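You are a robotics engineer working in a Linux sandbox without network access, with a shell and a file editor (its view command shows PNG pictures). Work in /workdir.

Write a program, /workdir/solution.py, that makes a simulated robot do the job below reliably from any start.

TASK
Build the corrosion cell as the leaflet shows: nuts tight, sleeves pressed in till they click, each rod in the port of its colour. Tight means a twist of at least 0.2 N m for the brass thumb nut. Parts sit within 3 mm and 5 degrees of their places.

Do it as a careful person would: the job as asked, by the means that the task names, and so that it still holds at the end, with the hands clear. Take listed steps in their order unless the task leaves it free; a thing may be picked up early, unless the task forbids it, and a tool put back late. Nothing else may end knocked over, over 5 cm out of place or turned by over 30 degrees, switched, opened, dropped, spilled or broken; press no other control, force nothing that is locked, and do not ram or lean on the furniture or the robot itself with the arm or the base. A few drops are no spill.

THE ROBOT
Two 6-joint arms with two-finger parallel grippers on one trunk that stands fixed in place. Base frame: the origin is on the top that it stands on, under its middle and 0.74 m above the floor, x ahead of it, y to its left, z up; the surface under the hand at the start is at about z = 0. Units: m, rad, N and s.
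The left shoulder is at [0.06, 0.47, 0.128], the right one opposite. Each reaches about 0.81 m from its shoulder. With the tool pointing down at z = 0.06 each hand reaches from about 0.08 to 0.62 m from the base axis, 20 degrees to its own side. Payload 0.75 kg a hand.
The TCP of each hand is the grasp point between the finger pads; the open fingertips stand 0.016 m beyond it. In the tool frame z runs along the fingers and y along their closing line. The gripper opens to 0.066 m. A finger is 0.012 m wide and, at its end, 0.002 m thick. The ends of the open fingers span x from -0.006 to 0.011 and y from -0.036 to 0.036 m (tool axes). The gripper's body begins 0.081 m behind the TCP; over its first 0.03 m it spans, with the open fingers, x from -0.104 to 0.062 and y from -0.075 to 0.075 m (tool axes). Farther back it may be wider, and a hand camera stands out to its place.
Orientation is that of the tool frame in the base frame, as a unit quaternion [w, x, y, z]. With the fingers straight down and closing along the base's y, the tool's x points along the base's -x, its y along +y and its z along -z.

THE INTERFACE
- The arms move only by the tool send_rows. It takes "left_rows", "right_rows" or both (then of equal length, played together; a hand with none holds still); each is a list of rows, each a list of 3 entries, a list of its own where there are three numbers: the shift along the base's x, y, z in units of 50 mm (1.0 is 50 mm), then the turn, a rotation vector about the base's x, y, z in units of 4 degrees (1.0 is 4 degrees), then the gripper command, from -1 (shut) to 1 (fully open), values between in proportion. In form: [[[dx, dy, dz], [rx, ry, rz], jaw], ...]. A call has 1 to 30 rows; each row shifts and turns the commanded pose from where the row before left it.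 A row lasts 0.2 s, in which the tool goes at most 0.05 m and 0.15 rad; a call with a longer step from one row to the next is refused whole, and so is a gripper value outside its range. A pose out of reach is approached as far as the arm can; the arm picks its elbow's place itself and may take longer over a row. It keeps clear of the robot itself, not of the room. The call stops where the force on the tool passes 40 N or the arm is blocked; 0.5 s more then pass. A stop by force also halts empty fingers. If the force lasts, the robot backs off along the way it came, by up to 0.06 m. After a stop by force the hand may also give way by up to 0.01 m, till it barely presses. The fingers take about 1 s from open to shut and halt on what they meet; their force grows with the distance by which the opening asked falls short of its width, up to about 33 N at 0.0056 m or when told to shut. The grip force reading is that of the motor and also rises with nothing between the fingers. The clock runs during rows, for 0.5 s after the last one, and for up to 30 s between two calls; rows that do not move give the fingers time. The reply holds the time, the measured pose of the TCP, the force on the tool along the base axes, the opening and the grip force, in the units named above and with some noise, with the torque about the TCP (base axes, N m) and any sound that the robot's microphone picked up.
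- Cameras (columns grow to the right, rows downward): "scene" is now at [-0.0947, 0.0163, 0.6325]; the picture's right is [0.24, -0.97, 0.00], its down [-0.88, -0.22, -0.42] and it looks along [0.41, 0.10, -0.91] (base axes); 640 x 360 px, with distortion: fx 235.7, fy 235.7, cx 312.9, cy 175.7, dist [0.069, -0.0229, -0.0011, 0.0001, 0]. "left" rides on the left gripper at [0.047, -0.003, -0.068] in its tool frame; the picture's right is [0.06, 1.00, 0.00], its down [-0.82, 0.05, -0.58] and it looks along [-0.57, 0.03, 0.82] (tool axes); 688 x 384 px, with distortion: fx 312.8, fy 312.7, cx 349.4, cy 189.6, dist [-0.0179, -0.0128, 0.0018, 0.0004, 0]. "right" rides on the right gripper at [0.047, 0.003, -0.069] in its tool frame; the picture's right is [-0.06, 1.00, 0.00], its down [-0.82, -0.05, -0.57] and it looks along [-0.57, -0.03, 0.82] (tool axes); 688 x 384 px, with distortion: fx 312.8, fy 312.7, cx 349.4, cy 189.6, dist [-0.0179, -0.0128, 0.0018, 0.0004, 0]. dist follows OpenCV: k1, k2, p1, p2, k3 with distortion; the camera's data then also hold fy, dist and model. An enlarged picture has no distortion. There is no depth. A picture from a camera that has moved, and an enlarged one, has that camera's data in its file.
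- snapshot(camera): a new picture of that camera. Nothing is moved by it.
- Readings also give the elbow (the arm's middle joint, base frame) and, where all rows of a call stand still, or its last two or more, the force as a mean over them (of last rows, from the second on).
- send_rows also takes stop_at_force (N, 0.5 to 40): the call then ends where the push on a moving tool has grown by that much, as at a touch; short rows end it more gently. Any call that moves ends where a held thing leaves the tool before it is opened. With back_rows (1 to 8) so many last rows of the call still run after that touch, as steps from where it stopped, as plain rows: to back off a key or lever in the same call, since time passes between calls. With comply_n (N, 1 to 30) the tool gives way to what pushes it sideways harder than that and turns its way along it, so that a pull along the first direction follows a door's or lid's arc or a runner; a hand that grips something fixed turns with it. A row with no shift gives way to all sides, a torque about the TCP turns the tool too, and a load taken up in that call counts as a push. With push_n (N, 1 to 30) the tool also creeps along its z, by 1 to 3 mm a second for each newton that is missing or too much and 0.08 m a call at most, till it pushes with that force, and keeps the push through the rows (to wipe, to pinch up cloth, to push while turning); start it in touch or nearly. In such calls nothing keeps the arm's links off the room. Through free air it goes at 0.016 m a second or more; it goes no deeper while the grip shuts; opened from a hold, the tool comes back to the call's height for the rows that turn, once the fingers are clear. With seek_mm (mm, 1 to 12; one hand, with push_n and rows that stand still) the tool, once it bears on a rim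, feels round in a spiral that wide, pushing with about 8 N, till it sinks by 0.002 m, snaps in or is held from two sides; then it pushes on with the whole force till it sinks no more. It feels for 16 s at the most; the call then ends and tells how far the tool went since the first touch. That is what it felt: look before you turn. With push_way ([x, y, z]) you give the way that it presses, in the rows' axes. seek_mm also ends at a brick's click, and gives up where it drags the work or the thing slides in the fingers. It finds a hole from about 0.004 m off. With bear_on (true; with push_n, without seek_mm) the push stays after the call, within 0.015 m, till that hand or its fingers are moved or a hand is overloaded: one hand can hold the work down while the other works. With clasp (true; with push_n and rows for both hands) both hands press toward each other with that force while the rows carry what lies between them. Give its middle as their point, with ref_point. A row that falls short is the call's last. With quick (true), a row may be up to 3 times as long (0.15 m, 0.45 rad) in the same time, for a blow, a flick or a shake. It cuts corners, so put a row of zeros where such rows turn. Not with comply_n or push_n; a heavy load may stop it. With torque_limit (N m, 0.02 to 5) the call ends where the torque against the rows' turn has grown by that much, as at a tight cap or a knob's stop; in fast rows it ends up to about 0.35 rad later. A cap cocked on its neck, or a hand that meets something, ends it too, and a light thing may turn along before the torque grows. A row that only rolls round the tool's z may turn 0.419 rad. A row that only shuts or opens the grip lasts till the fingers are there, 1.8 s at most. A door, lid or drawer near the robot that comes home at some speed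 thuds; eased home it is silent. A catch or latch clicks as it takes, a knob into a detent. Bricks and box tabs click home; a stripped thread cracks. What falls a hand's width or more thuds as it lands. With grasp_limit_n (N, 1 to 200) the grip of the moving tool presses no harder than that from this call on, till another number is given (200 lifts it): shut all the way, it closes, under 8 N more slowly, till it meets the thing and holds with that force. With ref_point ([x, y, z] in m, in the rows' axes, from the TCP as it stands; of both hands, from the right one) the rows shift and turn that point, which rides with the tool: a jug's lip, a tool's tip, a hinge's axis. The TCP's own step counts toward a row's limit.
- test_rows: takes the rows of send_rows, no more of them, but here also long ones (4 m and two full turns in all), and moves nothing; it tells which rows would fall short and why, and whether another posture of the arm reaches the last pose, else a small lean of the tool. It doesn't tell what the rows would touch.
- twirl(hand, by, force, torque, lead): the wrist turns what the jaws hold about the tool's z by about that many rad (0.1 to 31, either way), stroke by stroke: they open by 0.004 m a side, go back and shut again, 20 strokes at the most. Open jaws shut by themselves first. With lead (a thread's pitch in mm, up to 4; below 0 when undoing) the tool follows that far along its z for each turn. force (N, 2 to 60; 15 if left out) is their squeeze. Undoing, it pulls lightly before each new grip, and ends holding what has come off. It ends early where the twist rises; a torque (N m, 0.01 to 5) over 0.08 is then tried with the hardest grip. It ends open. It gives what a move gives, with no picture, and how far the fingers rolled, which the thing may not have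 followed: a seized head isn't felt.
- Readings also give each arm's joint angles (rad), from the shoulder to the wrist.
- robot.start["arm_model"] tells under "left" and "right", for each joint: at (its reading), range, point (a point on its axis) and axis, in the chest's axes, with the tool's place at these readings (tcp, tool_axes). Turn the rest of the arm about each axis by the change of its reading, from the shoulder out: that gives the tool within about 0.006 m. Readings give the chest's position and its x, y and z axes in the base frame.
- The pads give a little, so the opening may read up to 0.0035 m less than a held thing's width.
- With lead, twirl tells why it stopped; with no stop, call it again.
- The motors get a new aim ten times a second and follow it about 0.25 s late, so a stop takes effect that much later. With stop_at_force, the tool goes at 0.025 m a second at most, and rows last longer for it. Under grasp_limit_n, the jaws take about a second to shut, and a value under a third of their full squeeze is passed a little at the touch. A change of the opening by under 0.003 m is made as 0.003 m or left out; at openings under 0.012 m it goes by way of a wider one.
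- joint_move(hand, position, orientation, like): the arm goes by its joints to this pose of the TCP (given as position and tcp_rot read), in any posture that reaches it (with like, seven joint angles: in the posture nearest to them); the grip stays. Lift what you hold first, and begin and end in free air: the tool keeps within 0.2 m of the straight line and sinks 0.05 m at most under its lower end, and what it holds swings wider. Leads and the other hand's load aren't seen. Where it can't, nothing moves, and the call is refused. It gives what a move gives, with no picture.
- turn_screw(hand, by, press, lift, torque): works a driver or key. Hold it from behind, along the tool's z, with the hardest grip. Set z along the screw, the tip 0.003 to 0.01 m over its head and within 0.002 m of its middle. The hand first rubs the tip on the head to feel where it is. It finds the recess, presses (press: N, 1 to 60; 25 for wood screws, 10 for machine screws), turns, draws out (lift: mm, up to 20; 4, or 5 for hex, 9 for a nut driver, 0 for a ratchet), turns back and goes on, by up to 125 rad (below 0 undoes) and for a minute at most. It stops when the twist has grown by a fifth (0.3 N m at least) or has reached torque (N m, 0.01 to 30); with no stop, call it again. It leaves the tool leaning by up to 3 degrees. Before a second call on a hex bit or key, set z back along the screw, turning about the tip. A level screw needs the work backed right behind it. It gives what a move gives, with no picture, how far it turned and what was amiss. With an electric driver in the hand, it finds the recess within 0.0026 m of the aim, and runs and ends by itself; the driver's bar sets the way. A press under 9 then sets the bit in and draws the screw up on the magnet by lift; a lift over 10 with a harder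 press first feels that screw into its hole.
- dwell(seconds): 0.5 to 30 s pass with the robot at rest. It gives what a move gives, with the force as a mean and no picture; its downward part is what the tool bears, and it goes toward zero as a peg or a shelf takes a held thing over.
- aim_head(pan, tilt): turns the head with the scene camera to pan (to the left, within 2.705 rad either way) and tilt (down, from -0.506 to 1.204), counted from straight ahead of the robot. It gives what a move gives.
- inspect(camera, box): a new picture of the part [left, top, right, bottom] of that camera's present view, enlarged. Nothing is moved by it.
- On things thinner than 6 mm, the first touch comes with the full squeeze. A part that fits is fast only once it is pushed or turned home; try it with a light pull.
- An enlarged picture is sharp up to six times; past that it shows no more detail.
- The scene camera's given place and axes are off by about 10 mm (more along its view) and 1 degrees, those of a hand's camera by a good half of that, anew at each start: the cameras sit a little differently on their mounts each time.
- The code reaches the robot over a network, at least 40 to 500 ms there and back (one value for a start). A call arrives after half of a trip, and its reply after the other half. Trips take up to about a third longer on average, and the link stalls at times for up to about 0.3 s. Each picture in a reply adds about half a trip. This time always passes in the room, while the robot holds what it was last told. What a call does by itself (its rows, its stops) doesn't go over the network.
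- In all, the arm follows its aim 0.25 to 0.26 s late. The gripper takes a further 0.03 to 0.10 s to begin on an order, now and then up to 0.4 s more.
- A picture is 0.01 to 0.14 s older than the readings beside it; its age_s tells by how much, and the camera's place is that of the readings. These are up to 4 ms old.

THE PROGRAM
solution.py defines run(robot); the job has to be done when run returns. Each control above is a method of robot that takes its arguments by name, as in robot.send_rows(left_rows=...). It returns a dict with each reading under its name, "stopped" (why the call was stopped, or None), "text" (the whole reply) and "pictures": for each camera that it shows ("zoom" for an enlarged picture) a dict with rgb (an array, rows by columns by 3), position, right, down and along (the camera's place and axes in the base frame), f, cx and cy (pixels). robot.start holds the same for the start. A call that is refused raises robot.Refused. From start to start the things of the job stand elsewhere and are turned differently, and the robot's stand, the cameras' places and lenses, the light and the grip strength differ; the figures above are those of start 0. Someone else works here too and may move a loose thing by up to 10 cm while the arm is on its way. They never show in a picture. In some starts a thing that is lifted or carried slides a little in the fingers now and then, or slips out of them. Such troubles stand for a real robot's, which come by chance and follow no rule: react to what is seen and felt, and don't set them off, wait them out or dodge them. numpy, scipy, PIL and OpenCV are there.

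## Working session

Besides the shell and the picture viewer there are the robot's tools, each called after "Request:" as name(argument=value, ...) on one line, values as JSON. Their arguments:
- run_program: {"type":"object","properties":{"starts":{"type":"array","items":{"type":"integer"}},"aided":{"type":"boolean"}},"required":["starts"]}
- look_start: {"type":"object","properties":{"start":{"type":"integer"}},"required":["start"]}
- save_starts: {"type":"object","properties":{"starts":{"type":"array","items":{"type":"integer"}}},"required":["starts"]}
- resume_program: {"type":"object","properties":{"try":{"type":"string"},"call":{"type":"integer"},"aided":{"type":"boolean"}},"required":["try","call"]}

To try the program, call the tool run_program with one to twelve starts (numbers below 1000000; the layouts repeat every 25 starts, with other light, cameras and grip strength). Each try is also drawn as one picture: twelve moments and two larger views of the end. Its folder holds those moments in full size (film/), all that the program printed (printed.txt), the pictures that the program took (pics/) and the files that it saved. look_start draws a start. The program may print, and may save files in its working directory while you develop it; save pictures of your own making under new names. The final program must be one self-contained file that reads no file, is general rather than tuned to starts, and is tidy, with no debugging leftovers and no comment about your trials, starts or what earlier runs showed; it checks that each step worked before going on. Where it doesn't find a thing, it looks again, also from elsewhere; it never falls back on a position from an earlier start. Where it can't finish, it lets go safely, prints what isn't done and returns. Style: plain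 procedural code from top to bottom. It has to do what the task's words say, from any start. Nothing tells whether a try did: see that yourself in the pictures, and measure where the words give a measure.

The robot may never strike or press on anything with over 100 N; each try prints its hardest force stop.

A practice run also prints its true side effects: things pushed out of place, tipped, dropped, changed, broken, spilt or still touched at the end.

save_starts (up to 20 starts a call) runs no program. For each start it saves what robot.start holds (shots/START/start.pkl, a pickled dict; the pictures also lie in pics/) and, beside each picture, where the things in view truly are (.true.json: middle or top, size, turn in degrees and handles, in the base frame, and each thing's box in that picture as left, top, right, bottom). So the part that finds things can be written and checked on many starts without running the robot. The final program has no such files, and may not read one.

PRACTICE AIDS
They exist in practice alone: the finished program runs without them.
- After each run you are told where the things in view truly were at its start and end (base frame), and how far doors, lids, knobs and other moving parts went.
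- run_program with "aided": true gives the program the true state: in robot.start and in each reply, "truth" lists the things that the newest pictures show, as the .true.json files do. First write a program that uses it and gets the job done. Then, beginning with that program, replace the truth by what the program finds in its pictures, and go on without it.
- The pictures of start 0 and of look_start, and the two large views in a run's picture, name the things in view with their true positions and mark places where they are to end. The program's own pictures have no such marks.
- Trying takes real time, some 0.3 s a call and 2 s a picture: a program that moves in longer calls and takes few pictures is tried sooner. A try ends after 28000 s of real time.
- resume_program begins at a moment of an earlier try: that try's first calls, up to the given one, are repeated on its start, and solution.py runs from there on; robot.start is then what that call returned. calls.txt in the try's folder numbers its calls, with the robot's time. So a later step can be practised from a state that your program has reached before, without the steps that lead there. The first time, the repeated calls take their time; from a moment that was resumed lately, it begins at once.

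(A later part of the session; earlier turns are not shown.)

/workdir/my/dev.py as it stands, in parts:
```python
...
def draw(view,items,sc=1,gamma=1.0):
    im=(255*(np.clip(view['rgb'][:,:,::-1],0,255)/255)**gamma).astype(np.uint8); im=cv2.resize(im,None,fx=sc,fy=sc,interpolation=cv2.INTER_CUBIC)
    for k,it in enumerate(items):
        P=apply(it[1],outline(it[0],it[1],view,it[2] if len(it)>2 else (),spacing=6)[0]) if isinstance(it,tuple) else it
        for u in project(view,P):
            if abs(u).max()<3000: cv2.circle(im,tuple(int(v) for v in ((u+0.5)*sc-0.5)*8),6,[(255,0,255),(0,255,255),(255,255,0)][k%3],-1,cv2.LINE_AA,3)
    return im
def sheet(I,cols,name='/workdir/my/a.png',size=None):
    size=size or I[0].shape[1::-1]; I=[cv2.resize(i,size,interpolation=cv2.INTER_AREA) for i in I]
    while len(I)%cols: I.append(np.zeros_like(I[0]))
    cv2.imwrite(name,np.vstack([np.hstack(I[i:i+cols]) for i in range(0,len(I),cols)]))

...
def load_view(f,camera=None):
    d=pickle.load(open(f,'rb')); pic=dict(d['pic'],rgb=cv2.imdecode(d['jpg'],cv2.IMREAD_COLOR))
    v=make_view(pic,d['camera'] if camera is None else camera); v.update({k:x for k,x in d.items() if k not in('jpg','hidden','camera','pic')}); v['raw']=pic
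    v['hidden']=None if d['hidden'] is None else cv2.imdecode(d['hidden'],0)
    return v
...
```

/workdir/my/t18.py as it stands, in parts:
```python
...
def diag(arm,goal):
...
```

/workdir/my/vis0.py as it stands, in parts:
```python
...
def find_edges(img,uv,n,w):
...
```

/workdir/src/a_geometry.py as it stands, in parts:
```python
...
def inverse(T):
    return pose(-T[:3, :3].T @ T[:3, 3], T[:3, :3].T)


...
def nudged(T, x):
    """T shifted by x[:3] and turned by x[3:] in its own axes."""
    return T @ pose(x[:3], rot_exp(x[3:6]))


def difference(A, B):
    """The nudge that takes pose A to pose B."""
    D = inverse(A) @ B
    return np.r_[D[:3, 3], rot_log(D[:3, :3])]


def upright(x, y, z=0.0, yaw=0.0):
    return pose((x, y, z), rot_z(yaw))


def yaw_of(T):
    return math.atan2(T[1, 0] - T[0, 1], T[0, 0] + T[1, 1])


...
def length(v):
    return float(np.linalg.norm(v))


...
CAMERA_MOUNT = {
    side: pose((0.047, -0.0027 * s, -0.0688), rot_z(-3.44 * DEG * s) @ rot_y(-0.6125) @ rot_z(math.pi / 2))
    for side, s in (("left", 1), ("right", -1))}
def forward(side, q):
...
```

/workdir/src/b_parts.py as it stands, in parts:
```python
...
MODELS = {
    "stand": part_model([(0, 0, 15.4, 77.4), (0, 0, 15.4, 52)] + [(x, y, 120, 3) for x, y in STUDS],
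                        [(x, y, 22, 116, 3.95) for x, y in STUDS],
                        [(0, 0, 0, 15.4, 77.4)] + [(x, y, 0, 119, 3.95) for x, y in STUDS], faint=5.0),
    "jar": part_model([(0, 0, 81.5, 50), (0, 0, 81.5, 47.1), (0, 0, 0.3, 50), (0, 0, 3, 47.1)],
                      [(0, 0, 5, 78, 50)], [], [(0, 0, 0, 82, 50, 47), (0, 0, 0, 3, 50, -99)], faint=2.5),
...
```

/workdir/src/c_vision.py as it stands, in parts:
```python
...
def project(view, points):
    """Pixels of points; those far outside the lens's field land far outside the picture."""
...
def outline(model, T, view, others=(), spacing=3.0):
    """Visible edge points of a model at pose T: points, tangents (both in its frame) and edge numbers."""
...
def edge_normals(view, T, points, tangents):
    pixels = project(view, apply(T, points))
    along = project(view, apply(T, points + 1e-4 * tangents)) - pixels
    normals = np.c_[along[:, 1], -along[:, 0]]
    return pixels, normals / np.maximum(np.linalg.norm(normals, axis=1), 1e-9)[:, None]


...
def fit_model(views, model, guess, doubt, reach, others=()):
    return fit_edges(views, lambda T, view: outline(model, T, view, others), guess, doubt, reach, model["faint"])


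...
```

View /workdir/my/a.png

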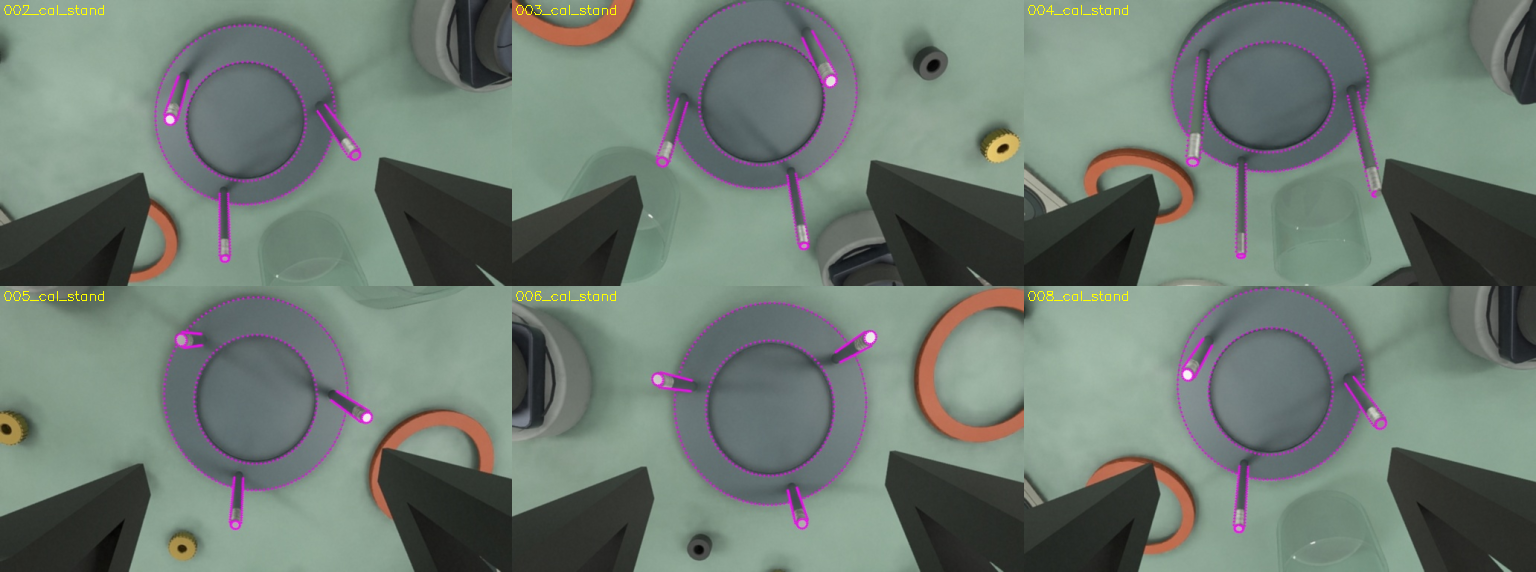

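```bash
cd /workdir && cat src/c_vision.py | sed -n 1,215p
```

```text
# ---------------------------------------------------------------- pictures

BENCH_GREEN = np.array([0.81, 1.0, 0.87])


def given_pose(picture):
    u, _, v = np.linalg.svd(np.c_[picture["right"], picture["down"], picture["along"]])
    return pose(picture["position"], u @ v)


def balanced(rgb, tint):
    """The colours without their cast; glare stays white."""
    glare, rgb = np.clip((rgb - np.float32(235)) / 20, 0, 1), rgb * np.float32(tint)
    return rgb + glare * (rgb.max(2, keepdims=True) - rgb)


def make_view(picture, camera, tint=None):
    """A picture with its lens and the pose of its camera."""
    rgb = picture["rgb"] if tint is None else balanced(picture["rgb"], tint)
    return {"rgb": cv2.GaussianBlur(rgb.astype(np.float32), (0, 0), 0.7), "camera": camera,
            "f": np.array([picture["f"], picture.get("fy", picture["f"])]),
            "centre": np.array([picture["cx"], picture["cy"]]),
            "dist": np.array(picture.get("dist", np.zeros(5)), float),
            "size": np.array(picture["rgb"].shape[1::-1]), "hidden": None}


def tint_of(picture):
    """The gains that give the bench its usual green in a camera's picture of it."""
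    view = make_view(picture, given_pose(picture))
    pixels = project(view, lattice(0.1, 0.6, -0.55, 0.55, 0, 0, 0.005))
    pixels = pixels[in_sight(view, pixels)]
    if len(pixels) < 50:
        return np.ones(3)
    colours = sample(view["rgb"], pixels[None])[0] + 1
    hues = (colours / colours[:, 1:2])[colours[:, 1] > 0.6 * np.percentile(colours[:, 1], 85)]
    alike = [(abs(hues - hue).max(1) < 0.025) * (hue[0] * hue[2] < 0.9) for hue in hues[::len(hues) // 200 + 1]]
    most = max(alike, key=np.sum)
    return BENCH_GREEN / np.median(hues[most], axis=0) if most.any() else np.ones(3)


def mosaic(tiles, camera, tint, f=950.0):
    """One view made of enlarged pictures that were taken from the same place."""
    corners = np.array([(np.array(c) - (t["cx"], t["cy"])) / t["f"] * f for t in tiles
                        for c in ((0, 0), t["rgb"].shape[1::-1])])
    centre, size = -corners.min(0), np.ptp(corners, axis=0).astype(int)
    total = np.zeros((size[1], size[0], 4), np.float32)
    for t in tiles:
        s = f / t["f"]
        M = np.array([[s, 0, centre[0] - s * t["cx"]], [0, s, centre[1] - s * t["cy"]]])
        layers = np.dstack([balanced(t["rgb"], tint), np.ones(t["rgb"].shape[:2], np.float32)])
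        tile = cv2.warpAffine(layers, M, tuple(size.tolist()))
        both = (tile[..., 3] > 0.99) & (total[..., 3] > 0.99)
        if both.any():
            tile[..., :3] *= (total[both][:, :3] / total[both][:, 3:]).mean(0) / tile[both][:, :3].mean(0)
        total += tile
    picture = {"rgb": total[..., :3] / np.maximum(total[..., 3:], 1e-3), "f": f, "cx": centre[0], "cy": centre[1]}
    return dict(make_view(picture, camera), hidden=(total[..., 3] < 0.5).astype(np.uint8))


def project(view, points):
    """Pixels of points; those far outside the lens's field land far outside the picture."""
    X = (np.asarray(points, float) - view["camera"][:3, 3]) @ view["camera"][:3, :3]
    n = X[..., :2] / np.maximum(X[..., 2:], 0.003)
    x, y, k = n[..., 0], n[..., 1], view["dist"]
    r2 = np.minimum(x * x + y * y, 3.0)
    s = 1 + r2 * (k[0] + r2 * (k[1] + r2 * k[4]))
    xy = np.clip(x * y, -3, 3)
    bent = np.stack([x * s + 2 * k[2] * xy + k[3] * (r2 + 2 * np.minimum(x * x, 3)),
                     y * s + 2 * k[3] * xy + k[2] * (r2 + 2 * np.minimum(y * y, 3))], -1)
    return np.where(X[..., 2:] > 0.003, view["centre"] + view["f"] * bent, -1e4)


def on_plane(view, pixels, z):
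    """Where the rays through these pixels meet the level plane at height z."""
    K = np.array([[view["f"][0], 0, view["centre"][0]], [0, view["f"][1], view["centre"][1]], [0, 0, 1]])
    n = cv2.undistortPoints(np.array(pixels, float).reshape(-1, 1, 2), K, view["dist"]).reshape(-1, 2)
    rays = np.c_[n, np.ones(len(n))] @ view["camera"][:3, :3].T
    eye = view["camera"][:3, 3]
    return eye + rays * ((z - eye[2]) / np.minimum(rays[:, 2], -1e-3))[:, None]


def sample(image, pixels):
    m = np.clip(pixels, -50, 5000).astype(np.float32)
    shape = m.shape[:-1]
    m = m.reshape(-1, shape[-1], 2)
    out = cv2.remap(image, m, None, cv2.INTER_LINEAR, borderMode=cv2.BORDER_REPLICATE)
    return out.reshape(shape + image.shape[2:])


def in_sight(view, pixels, margin=3):
    ok = ((pixels > margin) & (pixels < view["size"] - 1 - margin)).all(-1)
    if view["hidden"] is not None:
        i = np.clip(pixels, 0, view["size"] - 1).astype(int)
        ok &= view["hidden"][i[..., 1], i[..., 0]] == 0
    return ok


# ---------------------------------------------------------------- fitting edge models
# A model has rims (x, y, z, radius), flanks (x, y, z0, z1, radius) of upright
# cylinders, and solids (x, y, z0, z1, radius) that hide what lies behind them.

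def blocked(solids, points, eye):
    """Which points are hidden from the eye by one of these upright cylinders."""
    out = np.zeros(len(points), bool)
    d = eye - points
    dz = np.where(abs(d[:, 2]) < 1e-9, 1e-9, d[:, 2])
    flat = np.maximum((d[:, :2] ** 2).sum(1), 1e-12)
    for x, y, z0, z1, radius in solids:
        a, b = (z0 + 0.3 * MM - points[:, 2]) / dz, (z1 - 0.3 * MM - points[:, 2]) / dz
        first, last = np.maximum(np.minimum(a, b), 0), np.minimum(np.maximum(a, b), 1)
        to = np.array([x, y]) - points[:, :2]
        t = np.clip((to * d[:, :2]).sum(1) / flat, first, np.maximum(first, last))
        out |= (first < last) & (np.linalg.norm(to - t[:, None] * d[:, :2], axis=1) < radius - 0.15 * MM)
    return out


def outline(model, T, view, others=(), spacing=3.0):
    """Visible edge points of a model at pose T: points, tangents (both in its frame) and edge numbers."""
    eye = apply(inverse(T), view["camera"][:3, 3])
    step = spacing * length(eye - (0, 0, model["middle"])) / view["f"][0]
    points, tangents, numbers = [], [], []
    for x, y, z, radius in model["rims"]:
        a = np.linspace(0, 2 * math.pi, int(np.clip(2 * math.pi * radius / step, 16, 160)), endpoint=False)
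        points.append(np.c_[x + radius * np.cos(a), y + radius * np.sin(a), np.full(len(a), z)])
        tangents.append(np.c_[-np.sin(a), np.cos(a), 0 * a])
        numbers.append(np.full(len(a), len(numbers)))
    for x, y, z0, z1, radius in model["flanks"]:
        toward = math.atan2(eye[1] - y, eye[0] - x)
        spread = math.acos(min(1.0, radius / max(math.hypot(eye[0] - x, eye[1] - y), 1e-6)))
        z = np.linspace(z0, z1, int(np.clip((z1 - z0) / step, 4, 30)) if spread > 0.3 else 0)
        both = [np.c_[np.tile(np.add((x, y), polar(radius, toward + s * spread)), (len(z), 1)), z] for s in (1, -1)]
        points.append(np.vstack(both))
        tangents.append(np.repeat([UP, -UP], len(z), axis=0))
        numbers.append(np.full(2 * len(z), len(numbers)))
    points, tangents, numbers = np.vstack(points), np.vstack(tangents), np.concatenate(numbers)
    ok = ~blocked(model["solids"], points, eye) & in_sight(view, project(view, apply(T, points)))
    for solids, S in others:
        wider = [(x, y, z0 - MM, z1 + MM, r + MM) for x, y, z0, z1, r in solids]
        ok &= ~blocked(wider, apply(inverse(S) @ T, points), apply(inverse(S), view["camera"][:3, 3]))
    return points[ok], tangents[ok], numbers[ok]


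def edge_normals(view, T, points, tangents):
    pixels = project(view, apply(T, points))
    along = project(view, apply(T, points + 1e-4 * tangents)) - pixels
    normals = np.c_[along[:, 1], -along[:, 0]]
    return pixels, normals / np.maximum(np.linalg.norm(normals, axis=1), 1e-9)[:, None]


def find_edges(view, pixels, normals, reach):
    """Offset and contrast of the clearest edge near each pixel, along its normal."""
    t = np.arange(-reach - 1, reach + 1.01, 0.5)
    profile = sample(view["rgb"], pixels[:, None] + normals[:, None] * t[:, None])
    level = profile.mean((1, 2))[:, None]
    slope = np.linalg.norm(profile[:, 3:] - profile[:, :-3], axis=2) / np.sqrt(level / 100 + 0.15)
    t = t[:-3] + 0.75
    peak = np.zeros_like(slope)
    peak[:, 1:-1] = slope[:, 1:-1] * (slope[:, 1:-1] >= slope[:, 2:]) * (slope[:, 1:-1] > slope[:, :-2])
    i = np.clip((np.sqrt(peak) / (1 + (t / reach) ** 2)).argmax(1), 1, len(t) - 2)
    k = np.arange(len(pixels))
    a, b, c = slope[k, i - 1], slope[k, i], slope[k, i + 1]
    return t[i] + 0.25 * np.clip((a - c) / np.minimum(a - 2 * b + c, -1e-6), -1, 1), peak[k, i]


def fit_edges(views, edges_of, guess, doubt, reach, faint=6.0):
    """Moves a pose from the guess till the edges lie on the pictures' edges.

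    doubt is the guess's spread along and about its own axes, reach the widest
    search in metres. Returns the pose, the share of edge points that were met
    and the pose's covariance.
    """
    doubt = np.maximum(np.array(doubt, float), 1e-7)
    T, share, weight = guess, 0.0, np.diag(1 / doubt ** 2)
    for part in (1.0, 1.0, 0.6, 0.35, 0.2, 0.1, 0.0, 0.0):
        rows, offsets, trust, scales = [], [], [], []
        for view in views:
            points, tangents = edges_of(T, view)[:2]
            if len(points) < 6:
                continue
            distance = length(apply(T, points.mean(0)) - view["camera"][:3, 3])
            window = max(2.0, part * reach * view["f"][0] / distance)
            pixels, normals = edge_normals(view, T, points, tangents)
            offset, contrast = find_edges(view, pixels, normals, window)
            rows.append(np.stack([((project(view, apply(nudged(T, 1e-5 * e), points)) - pixels) * normals).sum(1)
                                  for e in np.eye(6)], 1) / 1e-5)
            offsets.append(offset)
            trust.append(np.clip(contrast / faint - 0.5, 0, 1))
            scales.append(np.full(len(points), window / 3))
        if not rows:
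            return guess, 0.0, np.diag(doubt ** 2)
        J, offset, trust, scale = np.vstack(rows), *map(np.concatenate, (offsets, trust, scales))
        back, x = difference(T, guess), np.zeros(6)
        for widen in (3, 2, 1, 1, 1):
            w = trust / (1 + ((offset - J @ x) / (scale * widen)) ** 2) ** 2 / (3 * scale) ** 2
            weight = J.T @ (J * w[:, None]) + np.diag(1 / doubt ** 2)
            x = np.linalg.solve(weight, J.T @ (w * offset) + back / doubt ** 2)
        T = nudged(T, x)
        share = float(((abs(offset - J @ x) < 1.0) & (trust > 0.3)).mean()) * min(1.0, len(offset) / 30)
    return T, share, np.linalg.inv(weight)


def fit_model(views, model, guess, doubt, reach, others=()):
    return fit_edges(views, lambda T, view: outline(model, T, view, others), guess, doubt, reach, model["faint"])


def evidence(view, model, T, others):
    """How many edge points a model at T explains, beyond what clutter would; those out of sight count against it."""
    points, tangents, _ = outline(model, T, view, others)
    if len(points) < 12:
        return 0.0
    pixels, normals = edge_normals(view, T, points, tangents)
    aside = max(4, 1.5 * MM * view["f"][0] / length(apply(T, points.mean(0)) - view["camera"][:3, 3]))
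    offsets, contrasts = np.stack([find_edges(view, pixels + normals * d, normals, 2.5) for d in (0, aside, -aside)], 1)
    met = (abs(offsets) < 1.2) * np.clip(contrasts / (2 * model["faint"]), 0, 1)
    whole = len(outline(model, T, dict(view, hidden=None, centre=view["centre"] + 2000, size=view["size"] + 4000))[0])
```

```bash
cd /workdir
cat > my/t79.py <<'E'
exec(open('/workdir/my/dev.py').read())
from scipy.optimize import least_squares
def sights(run,side='right',kind='stand'):
    out=[]
    for f in sorted(glob.glob(run+'/dbg/*_cal_%s.pkl'%kind)):
        v=load_view(f)
        s=min(('left','right'),key=lambda s:length((forward(s,v['q'])@CAMERA_MOUNT[s]-v['camera'])[:3,3]))
        if s!=side: continue
        T,sh,cov=fit_model([v],MODELS[kind],v['T'],[0.01,0.01,0.008,0.05,0.05,0.08],0.003)
        out.append(dict(q=v['q'],seen=inverse(v['camera'])@T,cov=cov,v=v,f=f))
    return out
if __name__=='__main__':
  for run in sys.argv[1:]:
    S=sights('runs/'+run)
    print(run)
    for s in S[:10]: print(s['q'],s['v']['f'],s['v']['centre'],s['v']['size'],s['v']['dist'],np.sqrt(np.diag(s['cov']))*1e3,s['v']['pic'].get('age_s'))
    def model(x,s,extra):
        q=s['q']+x[:6]
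        if 'ecc' in extra: q=q+x[15:21]*np.sin(s['q'])+x[21:27]*np.cos(s['q'])
        if 'gain' in extra: q=q+x[27:33]*s['q']
        M=nudged(np.eye(4),x[6:12])@CAMERA_MOUNT['right']
        seen=s['seen'].copy()
        if 'f' in extra: seen[2,3]*=1+x[33]
        return forward('right',q)@M@seen
    for extra in ((),('f',),('gain',),('ecc',)):
        T0=forward('right',S[0]['q'])@CAMERA_MOUNT['right']@S[0]['seen']
        def res(x):
            P=upright(T0[0,3]+x[12],T0[1,3]+x[13],0,yaw_of(T0)+x[14])
            return np.concatenate([x[:12]/np.array([.001,.02,.02,.1,.1,.1,.03,.03,.03,.05,.05,.05]),x[15:]/0.02]+[difference(P,model(x,s,extra))/([3e-4]*3+[2e-3]*3) for s in S])
        r=least_squares(res,np.zeros(34)); R=r.fun[31:].reshape(-1,6)*([.3]*3+[2]*3)
        print(extra,'cost %.0f'%r.cost,r.x[:12]*1e3,[(i,round(v*1e3,1)) for i,v in enumerate(r.x) if i>=15 and abs(v)>1e-3])
        print(R[:5])
E
python3 my/t79.py 055_start228 055_start37
```

```text
055_start228Traceback (most recent call last):
  File "/workdir/my/t79.py", line 16, in <module>
    for s in S[:10]: print(s['q'],s['v']['f'],s['v']['centre'],s['v']['size'],s['v']['dist'],np.sqrt(np.diag(s['cov']))*1e3,s['v']['pic'].get('age_s'))
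                                                                                                                            ~~~~~~^^^^^^^
KeyError: 'pic'
```

```bash
cd /workdir && sed -i "s/s\['v'\]\['pic'\].get/s['v']['raw'].get/" my/t79.py && python3 my/t79.py 055_start228 055_start37
```

```text
055_start228
[ 1.27  0.33  1.04  0.    1.76 -0.01] [511.4 511.4] [336.3 315.8] [688 382] [0. 0. 0. 0. 0.] [0.12 0.16 0.36 1.95 1.82 2.18] 0.114
[ 1.14  0.59  0.63  0.04  1.9  -1.48] [509.4 509.4] [309.3 319.2] [688 382] [0. 0. 0. 0. 0.] [0.16 0.12 0.32 1.62 1.78 1.89] 0.134
[ 1.29 -0.13  1.83 -0.05  1.06 -0.04] [505.4 505.4] [314.7 316.6] [688 382] [0. 0. 0. 0. 0.] [0.12 0.25 0.29 2.06 1.81 2.33] 0.114
[1.28 0.6  0.56 0.07 1.9  2.07] [518.1 518.1] [337.9 323.3] [688 382] [0. 0. 0. 0. 0.] [0.13 0.12 0.4  1.73 1.92 1.66] 0.112
[1.22 0.3  1.1  0.11 1.5  2.52] [526.9 526.9] [328.8 328.9] [688 382] [0. 0. 0. 0. 0.] [0.12 0.11 0.42 1.67 1.94 1.16] 0.113
[ 1.3   0.41  0.91 -0.06  1.82 -0.01] [514.7 514.7] [318.7 321.9] [688 382] [0. 0. 0. 0. 0.] [0.12 0.14 0.34 1.76 1.78 2.16] 0.131
[ 1.14  0.59  0.63  0.04  1.9  -1.48] [512.3 512.3] [317.  320.6] [688 382] [0. 0. 0. 0. 0.] [0.16 0.12 0.32 1.6  1.76 1.85] 0.121
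[ 1.29 -0.14  1.83 -0.06  1.06 -0.04] [512.2 512.2] [313.5 320.6] [688 382] [0. 0. 0. 0. 0.] [0.12 0.24 0.29 2.   1.74 2.27] 0.134
[1.27 0.6  0.58 0.08 1.89 2.07] [511.1 511.1] [335.4 319.1] [688 382] [0. 0. 0. 0. 0.] [0.13 0.12 0.4  1.73 1.95 1.66] 0.116
[1.22 0.3  1.13 0.11 1.48 2.52] [524.9 524.9] [331.6 327.6] [688 382] [0. 0. 0. 0. 0.] [0.12 0.11 0.41 1.67 1.96 1.17] 0.124
() cost 781 [  0.     6.83  -3.32  66.75  -1.3    3.21   7.13  -2.87 -17.26  -0.37   1.31   0.8 ] []
[[-0.04 -1.22 -2.46 -0.18 -0.76 -1.07]
 [-1.19  1.19  0.33 -0.12  0.21  0.93]
 [ 0.28 -0.82 -0.39  1.43  0.37  0.04]
 [ 1.22  0.15  1.67  0.5  -0.4   0.49]
 [-0.51 -0.18  2.9  -1.39  1.69 -0.98]]
('f',) cost 771 [ -0.     3.9   -2.64  66.46   0.84   4.09  14.44  -2.36 -26.62  -0.37   1.31   1.02] [(33, np.float64(38.7))]
[[-0.06 -1.44 -2.87 -0.15 -0.46 -1.14]
 [-1.1   1.22  0.56 -0.02  0.53  0.89]
 [ 0.31 -0.67 -0.28  1.32  0.27  0.03]
 [ 1.1   0.23  1.46  0.57 -0.11  0.51]
 [-0.41 -0.36  2.85 -1.33  1.77 -0.78]]
('gain',) cost 601 [  0.    -6.5  -35.61  67.33  -8.28   5.05   6.89  -2.79 -13.32   1.23   2.05   1.26] [(27, np.float64(-25.5)), (28, np.float64(28.6)), (29, np.float64(21.9)), (30, np.float64(-26.1)), (31, np.float64(12.3))]
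[[-0.26 -0.16 -1.96  2.14  0.01 -1.89]
 [ 0.04  0.5  -0.32  0.58  1.78  2.91]
 [ 0.08 -0.18 -0.3  -1.34 -0.48 -3.07]
 [ 0.37  0.14  1.32  1.79  0.02  1.06]
 [-0.49 -0.95  3.52 -2.22  2.45  1.4 ]]
('ecc',) cost 556 [ -0.    27.46  -2.18  57.2  -34.32   6.83   7.8   -2.71 -19.24   1.42   2.37   1.71] [(15, np.float64(-19.6)), (16, np.float64(5.5)), (17, np.float64(-7.2)), (18, np.float64(-36.6)), (19, np.float64(33.6)), (20, np.float64(-6.8)), (21, np.float64(56.2)), (22, np.float64(-12.0)), (23, np.float64(-15.4)), (24, np.float64(10.3)), (25, np.float64(-11.1)), (26, np.float64(-5.0))]
[[-0.47 -0.37 -1.76  1.34  0.08  1.55]
 [ 0.36  0.49 -0.44  0.37  1.78 -0.56]
 [-0.03 -0.11 -0.37 -0.68 -0.15 -0.35]
 [ 0.45  0.34  1.13  2.18 -0.61  0.75]
 [-0.69 -1.16  3.75 -2.08  1.92 -0.91]]
055_start37
[ 1.02  0.37  0.96  0.    1.81 -0.  ] [538.4 538.4] [371.4 336.7] [688 382] [0. 0. 0. 0. 0.] [0.15 0.15 0.38 1.76 1.83 1.63] 0.049
[ 0.81  0.54  0.74  0.12  1.87 -1.49] [505.7 505.7] [324.2 316.5] [688 382] [0. 0. 0. 0. 0.] [0.16 0.15 0.34 1.81 1.85 2.29] 0.024
[ 0.97 -0.18  1.86  0.02  1.07 -0.01] [536.9 536.9] [322.2 335.1] [688 382] [0. 0. 0. 0. 0.] [0.16 0.22 0.3  1.7  1.6  1.53] 0.019
[0.95 0.57 0.64 0.18 1.91 1.74] [522.7 522.7] [330.8 326.2] [688 382] [0. 0. 0. 0. 0.] [0.14 0.13 0.4  2.05 1.93 1.88] 0.044
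[0.9  0.29 1.14 0.19 1.49 2.55] [529.5 529.5] [323.4 330.6] [688 382] [0. 0. 0. 0. 0.] [0.12 0.12 0.38 1.64 1.7  1.13] 0.026
[0.98 0.36 0.97 0.01 1.81 0.03] [532. 532.] [326.9 332. ] [688 382] [0. 0. 0. 0. 0.] [0.14 0.16 0.39 1.88 1.77 1.52] 0.049
[ 0.81  0.53  0.74  0.12  1.87 -1.5 ] [512.7 512.7] [324.9 320.6] [688 382] [0. 0. 0. 0. 0.] [0.15 0.15 0.34 1.81 1.82 2.28] 0.027
[ 0.97 -0.17  1.86  0.02  1.07 -0.01] [529.5 529.5] [324.3 330.6] [688 382] [0. 0. 0. 0. 0.] [0.16 0.22 0.3  1.74 1.68 1.55] 0.049
[0.95 0.57 0.62 0.17 1.93 1.75] [532. 532.] [327.8 332. ] [688 382] [0. 0. 0. 0. 0.] [0.14 0.12 0.41 2.05 1.95 1.83] 0.043
[0.9  0.29 1.14 0.19 1.5  2.55] [526.8 526.8] [320.8 329.1] [688 382] [0. 0. 0. 0. 0.] [0.13 0.11 0.37 1.63 1.71 1.12] 0.042
() cost 106 [  0.    -3.51   0.78 -14.47  -9.27 -28.35  -3.99  -2.88  -9.84   9.64  -6.26  -7.09] []
[[ 0.71  2.02  2.19  2.64  1.7  -0.77]
 [ 0.02 -0.98 -0.49  1.45 -0.71  0.27]
 [ 0.11 -0.36 -0.68  0.36  0.18  0.8 ]
 [-0.62 -0.42 -0.15  0.76  0.72 -0.97]
 [-0.12  0.09 -0.48  0.34  0.82  0.37]]
('f',) cost 105 [ -0.    -4.86   1.12 -14.58  -8.31 -27.98  -0.34  -2.61 -14.5    9.63  -6.23  -7.  ] [(33, np.float64(19.8))]
[[ 0.76  2.    2.16  2.63  1.61 -0.88]
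 [-0.02 -0.99 -0.39  1.33 -0.83  0.27]
 [ 0.08 -0.41 -0.66  0.42  0.23  0.78]
 [-0.59 -0.44 -0.19  0.7   0.62 -0.94]
 [-0.12  0.17 -0.51  0.34  0.79  0.47]]
('gain',) cost 70 [  0.   -18.2   61.87 -11.48   4.33 -29.62  -3.03  -2.79 -10.94  10.69  -4.81  -7.4 ] [(27, np.float64(-27.5)), (28, np.float64(-15.7)), (29, np.float64(-25.3)), (30, np.float64(-31.5)), (31, np.float64(-17.2)), (32, np.float64(-1.2))]
[[ 0.73  1.09  1.73  3.29  3.32 -1.54]
 [-0.21 -0.38 -0.45  0.58 -2.12  0.49]
 [ 0.2  -0.41 -0.29  1.84  0.07 -0.35]
 [-0.51 -0.09 -0.04 -1.37  2.32 -2.17]
 [ 0.11 -0.11 -0.52 -0.78 -0.91  2.9 ]]
('ecc',) cost 52 [  0.   -10.25  10.69 -18.12  -8.7  -29.15  -2.86  -2.75 -10.88  11.1   -4.94  -7.29] [(15, np.float64(-24.6)), (16, np.float64(-16.5)), (17, np.float64(6.7)), (18, np.float64(-35.8)), (19, np.float64(-12.3)), (20, np.float64(-4.3)), (21, np.float64(24.1)), (22, np.float64(-4.1)), (23, np.float64(27.4)), (24, np.float64(7.2)), (25, np.float64(15.4)), (26, np.float64(-1.6))]
[[ 0.53  0.68  1.51  2.82  3.72 -0.78]
 [-0.16 -0.21 -0.48  1.   -2.48 -1.1 ]
 [ 0.27 -0.33 -0.04  1.42 -0.01  0.33]
 [-0.2   0.09  0.26 -0.71  1.13 -0.44]
 [-0.09 -0.16 -0.83 -1.57  0.29  1.13]]
```

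```bash
cd /workdir && cat > my/t80.py <<'E'
exec(open('/workdir/my/t79.py').read().split("if __name__")[0])
I=[]
for run in sys.argv[1:]:
    S=sights('runs/'+run); print(run)
    for s in S[:5]:
        v=s['v']; T=v['camera']@s['seen']; P,t,n=outline(MODELS['stand'],T,v); px,nr=edge_normals(v,T,P,t); off,con=find_edges(v,px,nr,3)
        print(' '.join('%d:%.2f±%.2f(%d)'%(k,np.median(off[n==k]),off[n==k].std(),np.median(con[n==k])) for k in np.unique(n)), 'dist %.1f'%(length(s['seen'][:3,3])*1e3))
    for s in (S[0],S[4]):
        v=s['v']; T=v['camera']@s['seen']; c=project(v,T[:3,3]).astype(int)
        im=draw(v,[(MODELS['stand'],T)],2,0.7); x0=int(np.clip(2*c[0]-400,0,im.shape[1]-800)); I.append(im[:760,x0:x0+800])
sheet(I,2)
E
python3 my/t80.py 055_start228 055_start37
```

```text
055_start228
0:0.01±0.50(26) 1:-0.06±1.23(41) 2:0.11±0.49(27) 3:-0.03±0.12(109) 4:0.20±0.17(45) 5:-0.01±0.58(18) 6:0.01±0.55(32) 7:0.10±0.36(54) dist 358.9
0:0.05±0.51(27) 1:-0.11±0.94(38) 2:0.12±0.12(63) 3:0.05±0.09(111) 4:0.14±0.11(25) 5:0.19±0.36(59) 6:-0.13±0.53(38) 7:-0.12±0.45(23) dist 348.3
0:-0.10±0.55(35) 1:-0.05±0.91(22) 2:0.13±0.68(11) 3:0.10±0.13(43) 4:-0.04±0.58(14) 5:0.05±0.57(36) 6:-0.30±0.91(12) 7:-0.04±0.20(54) dist 334.3
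0:-0.33±0.66(23) 1:-0.04±0.36(33) 2:0.05±0.18(76) 3:0.19±0.27(44) 4:0.00±0.11(112) 5:0.11±1.26(18) 6:0.07±0.22(45) 7:-0.01±0.15(60) dist 359.0
0:-0.45±0.44(22) 1:0.22±0.24(33) 2:0.13±0.60(97) 3:0.25±0.75(54) 4:0.07±0.62(117) 5:0.12±0.62(27) 6:0.14±0.48(34) 7:-0.03±0.61(51) dist 348.1
055_start37
0:-0.22±0.94(16) 1:0.04±0.87(30) 2:-0.15±0.08(64) 3:0.26±0.33(25) 4:-0.20±0.13(68) 5:0.22±0.46(45) 6:0.40±0.55(32) 7:0.39±1.21(25) dist 348.1
0:0.13±0.62(18) 1:-0.02±1.50(23) 2:-0.08±0.16(44) 3:0.25±0.26(27) 4:-0.09±0.18(76) 5:-0.05±0.80(16) 6:0.40±0.61(46) 7:0.21±0.38(43) dist 339.0
0:0.01±0.68(33) 1:-0.16±0.91(19) 2:-0.15±0.84(24) 3:-0.10±0.96(13) 4:0.03±0.11(47) 5:0.19±0.35(52) 6:0.19±0.88(36) 7:-0.15±1.11(12) dist 333.0
0:-0.50±0.72(19) 1:0.15±0.57(26) 2:-0.00±0.12(58) 3:0.10±0.24(67) 4:0.26±0.31(32) 5:0.23±0.37(30) 6:0.06±1.24(6) 7:0.24±0.64(26) dist 346.4
0:-0.66±0.67(18) 1:0.15±0.38(26) 2:-0.14±0.12(74) 3:0.22±0.21(46) 4:0.11±0.21(54) 5:0.18±0.71(28) 6:0.12±0.62(22) 7:0.18±0.28(28) dist 340.2
```

View /workdir/my/a.png

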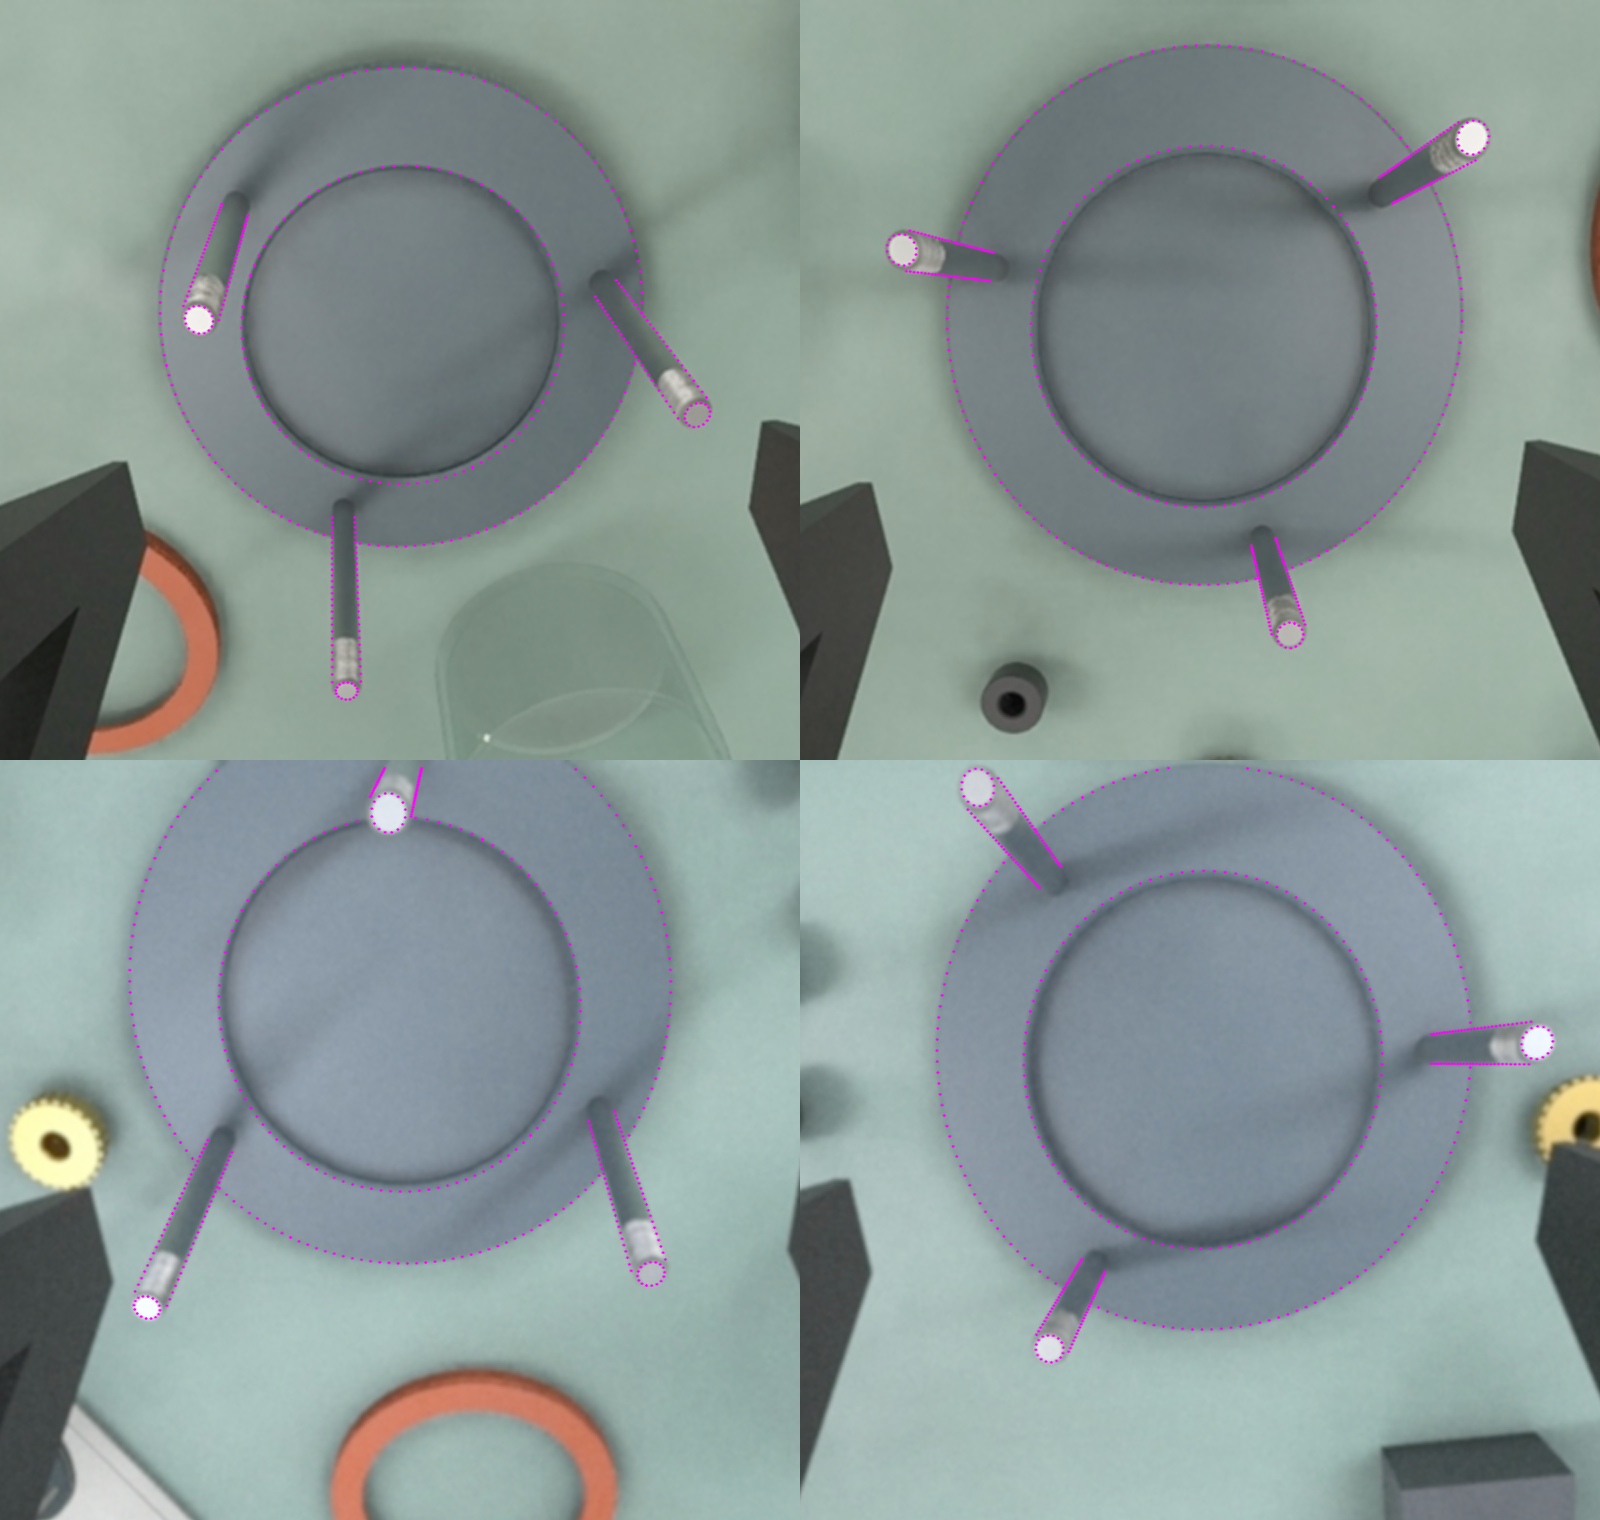

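Request:
save_starts(starts=[37,228])

```text
shots/37: start.pkl, pics/000_scene.true.json, pics/000_right.true.json, pics/000_left.true.json
shots/228: start.pkl, pics/000_scene.true.json, pics/000_right.true.json, pics/000_left.true.json
```

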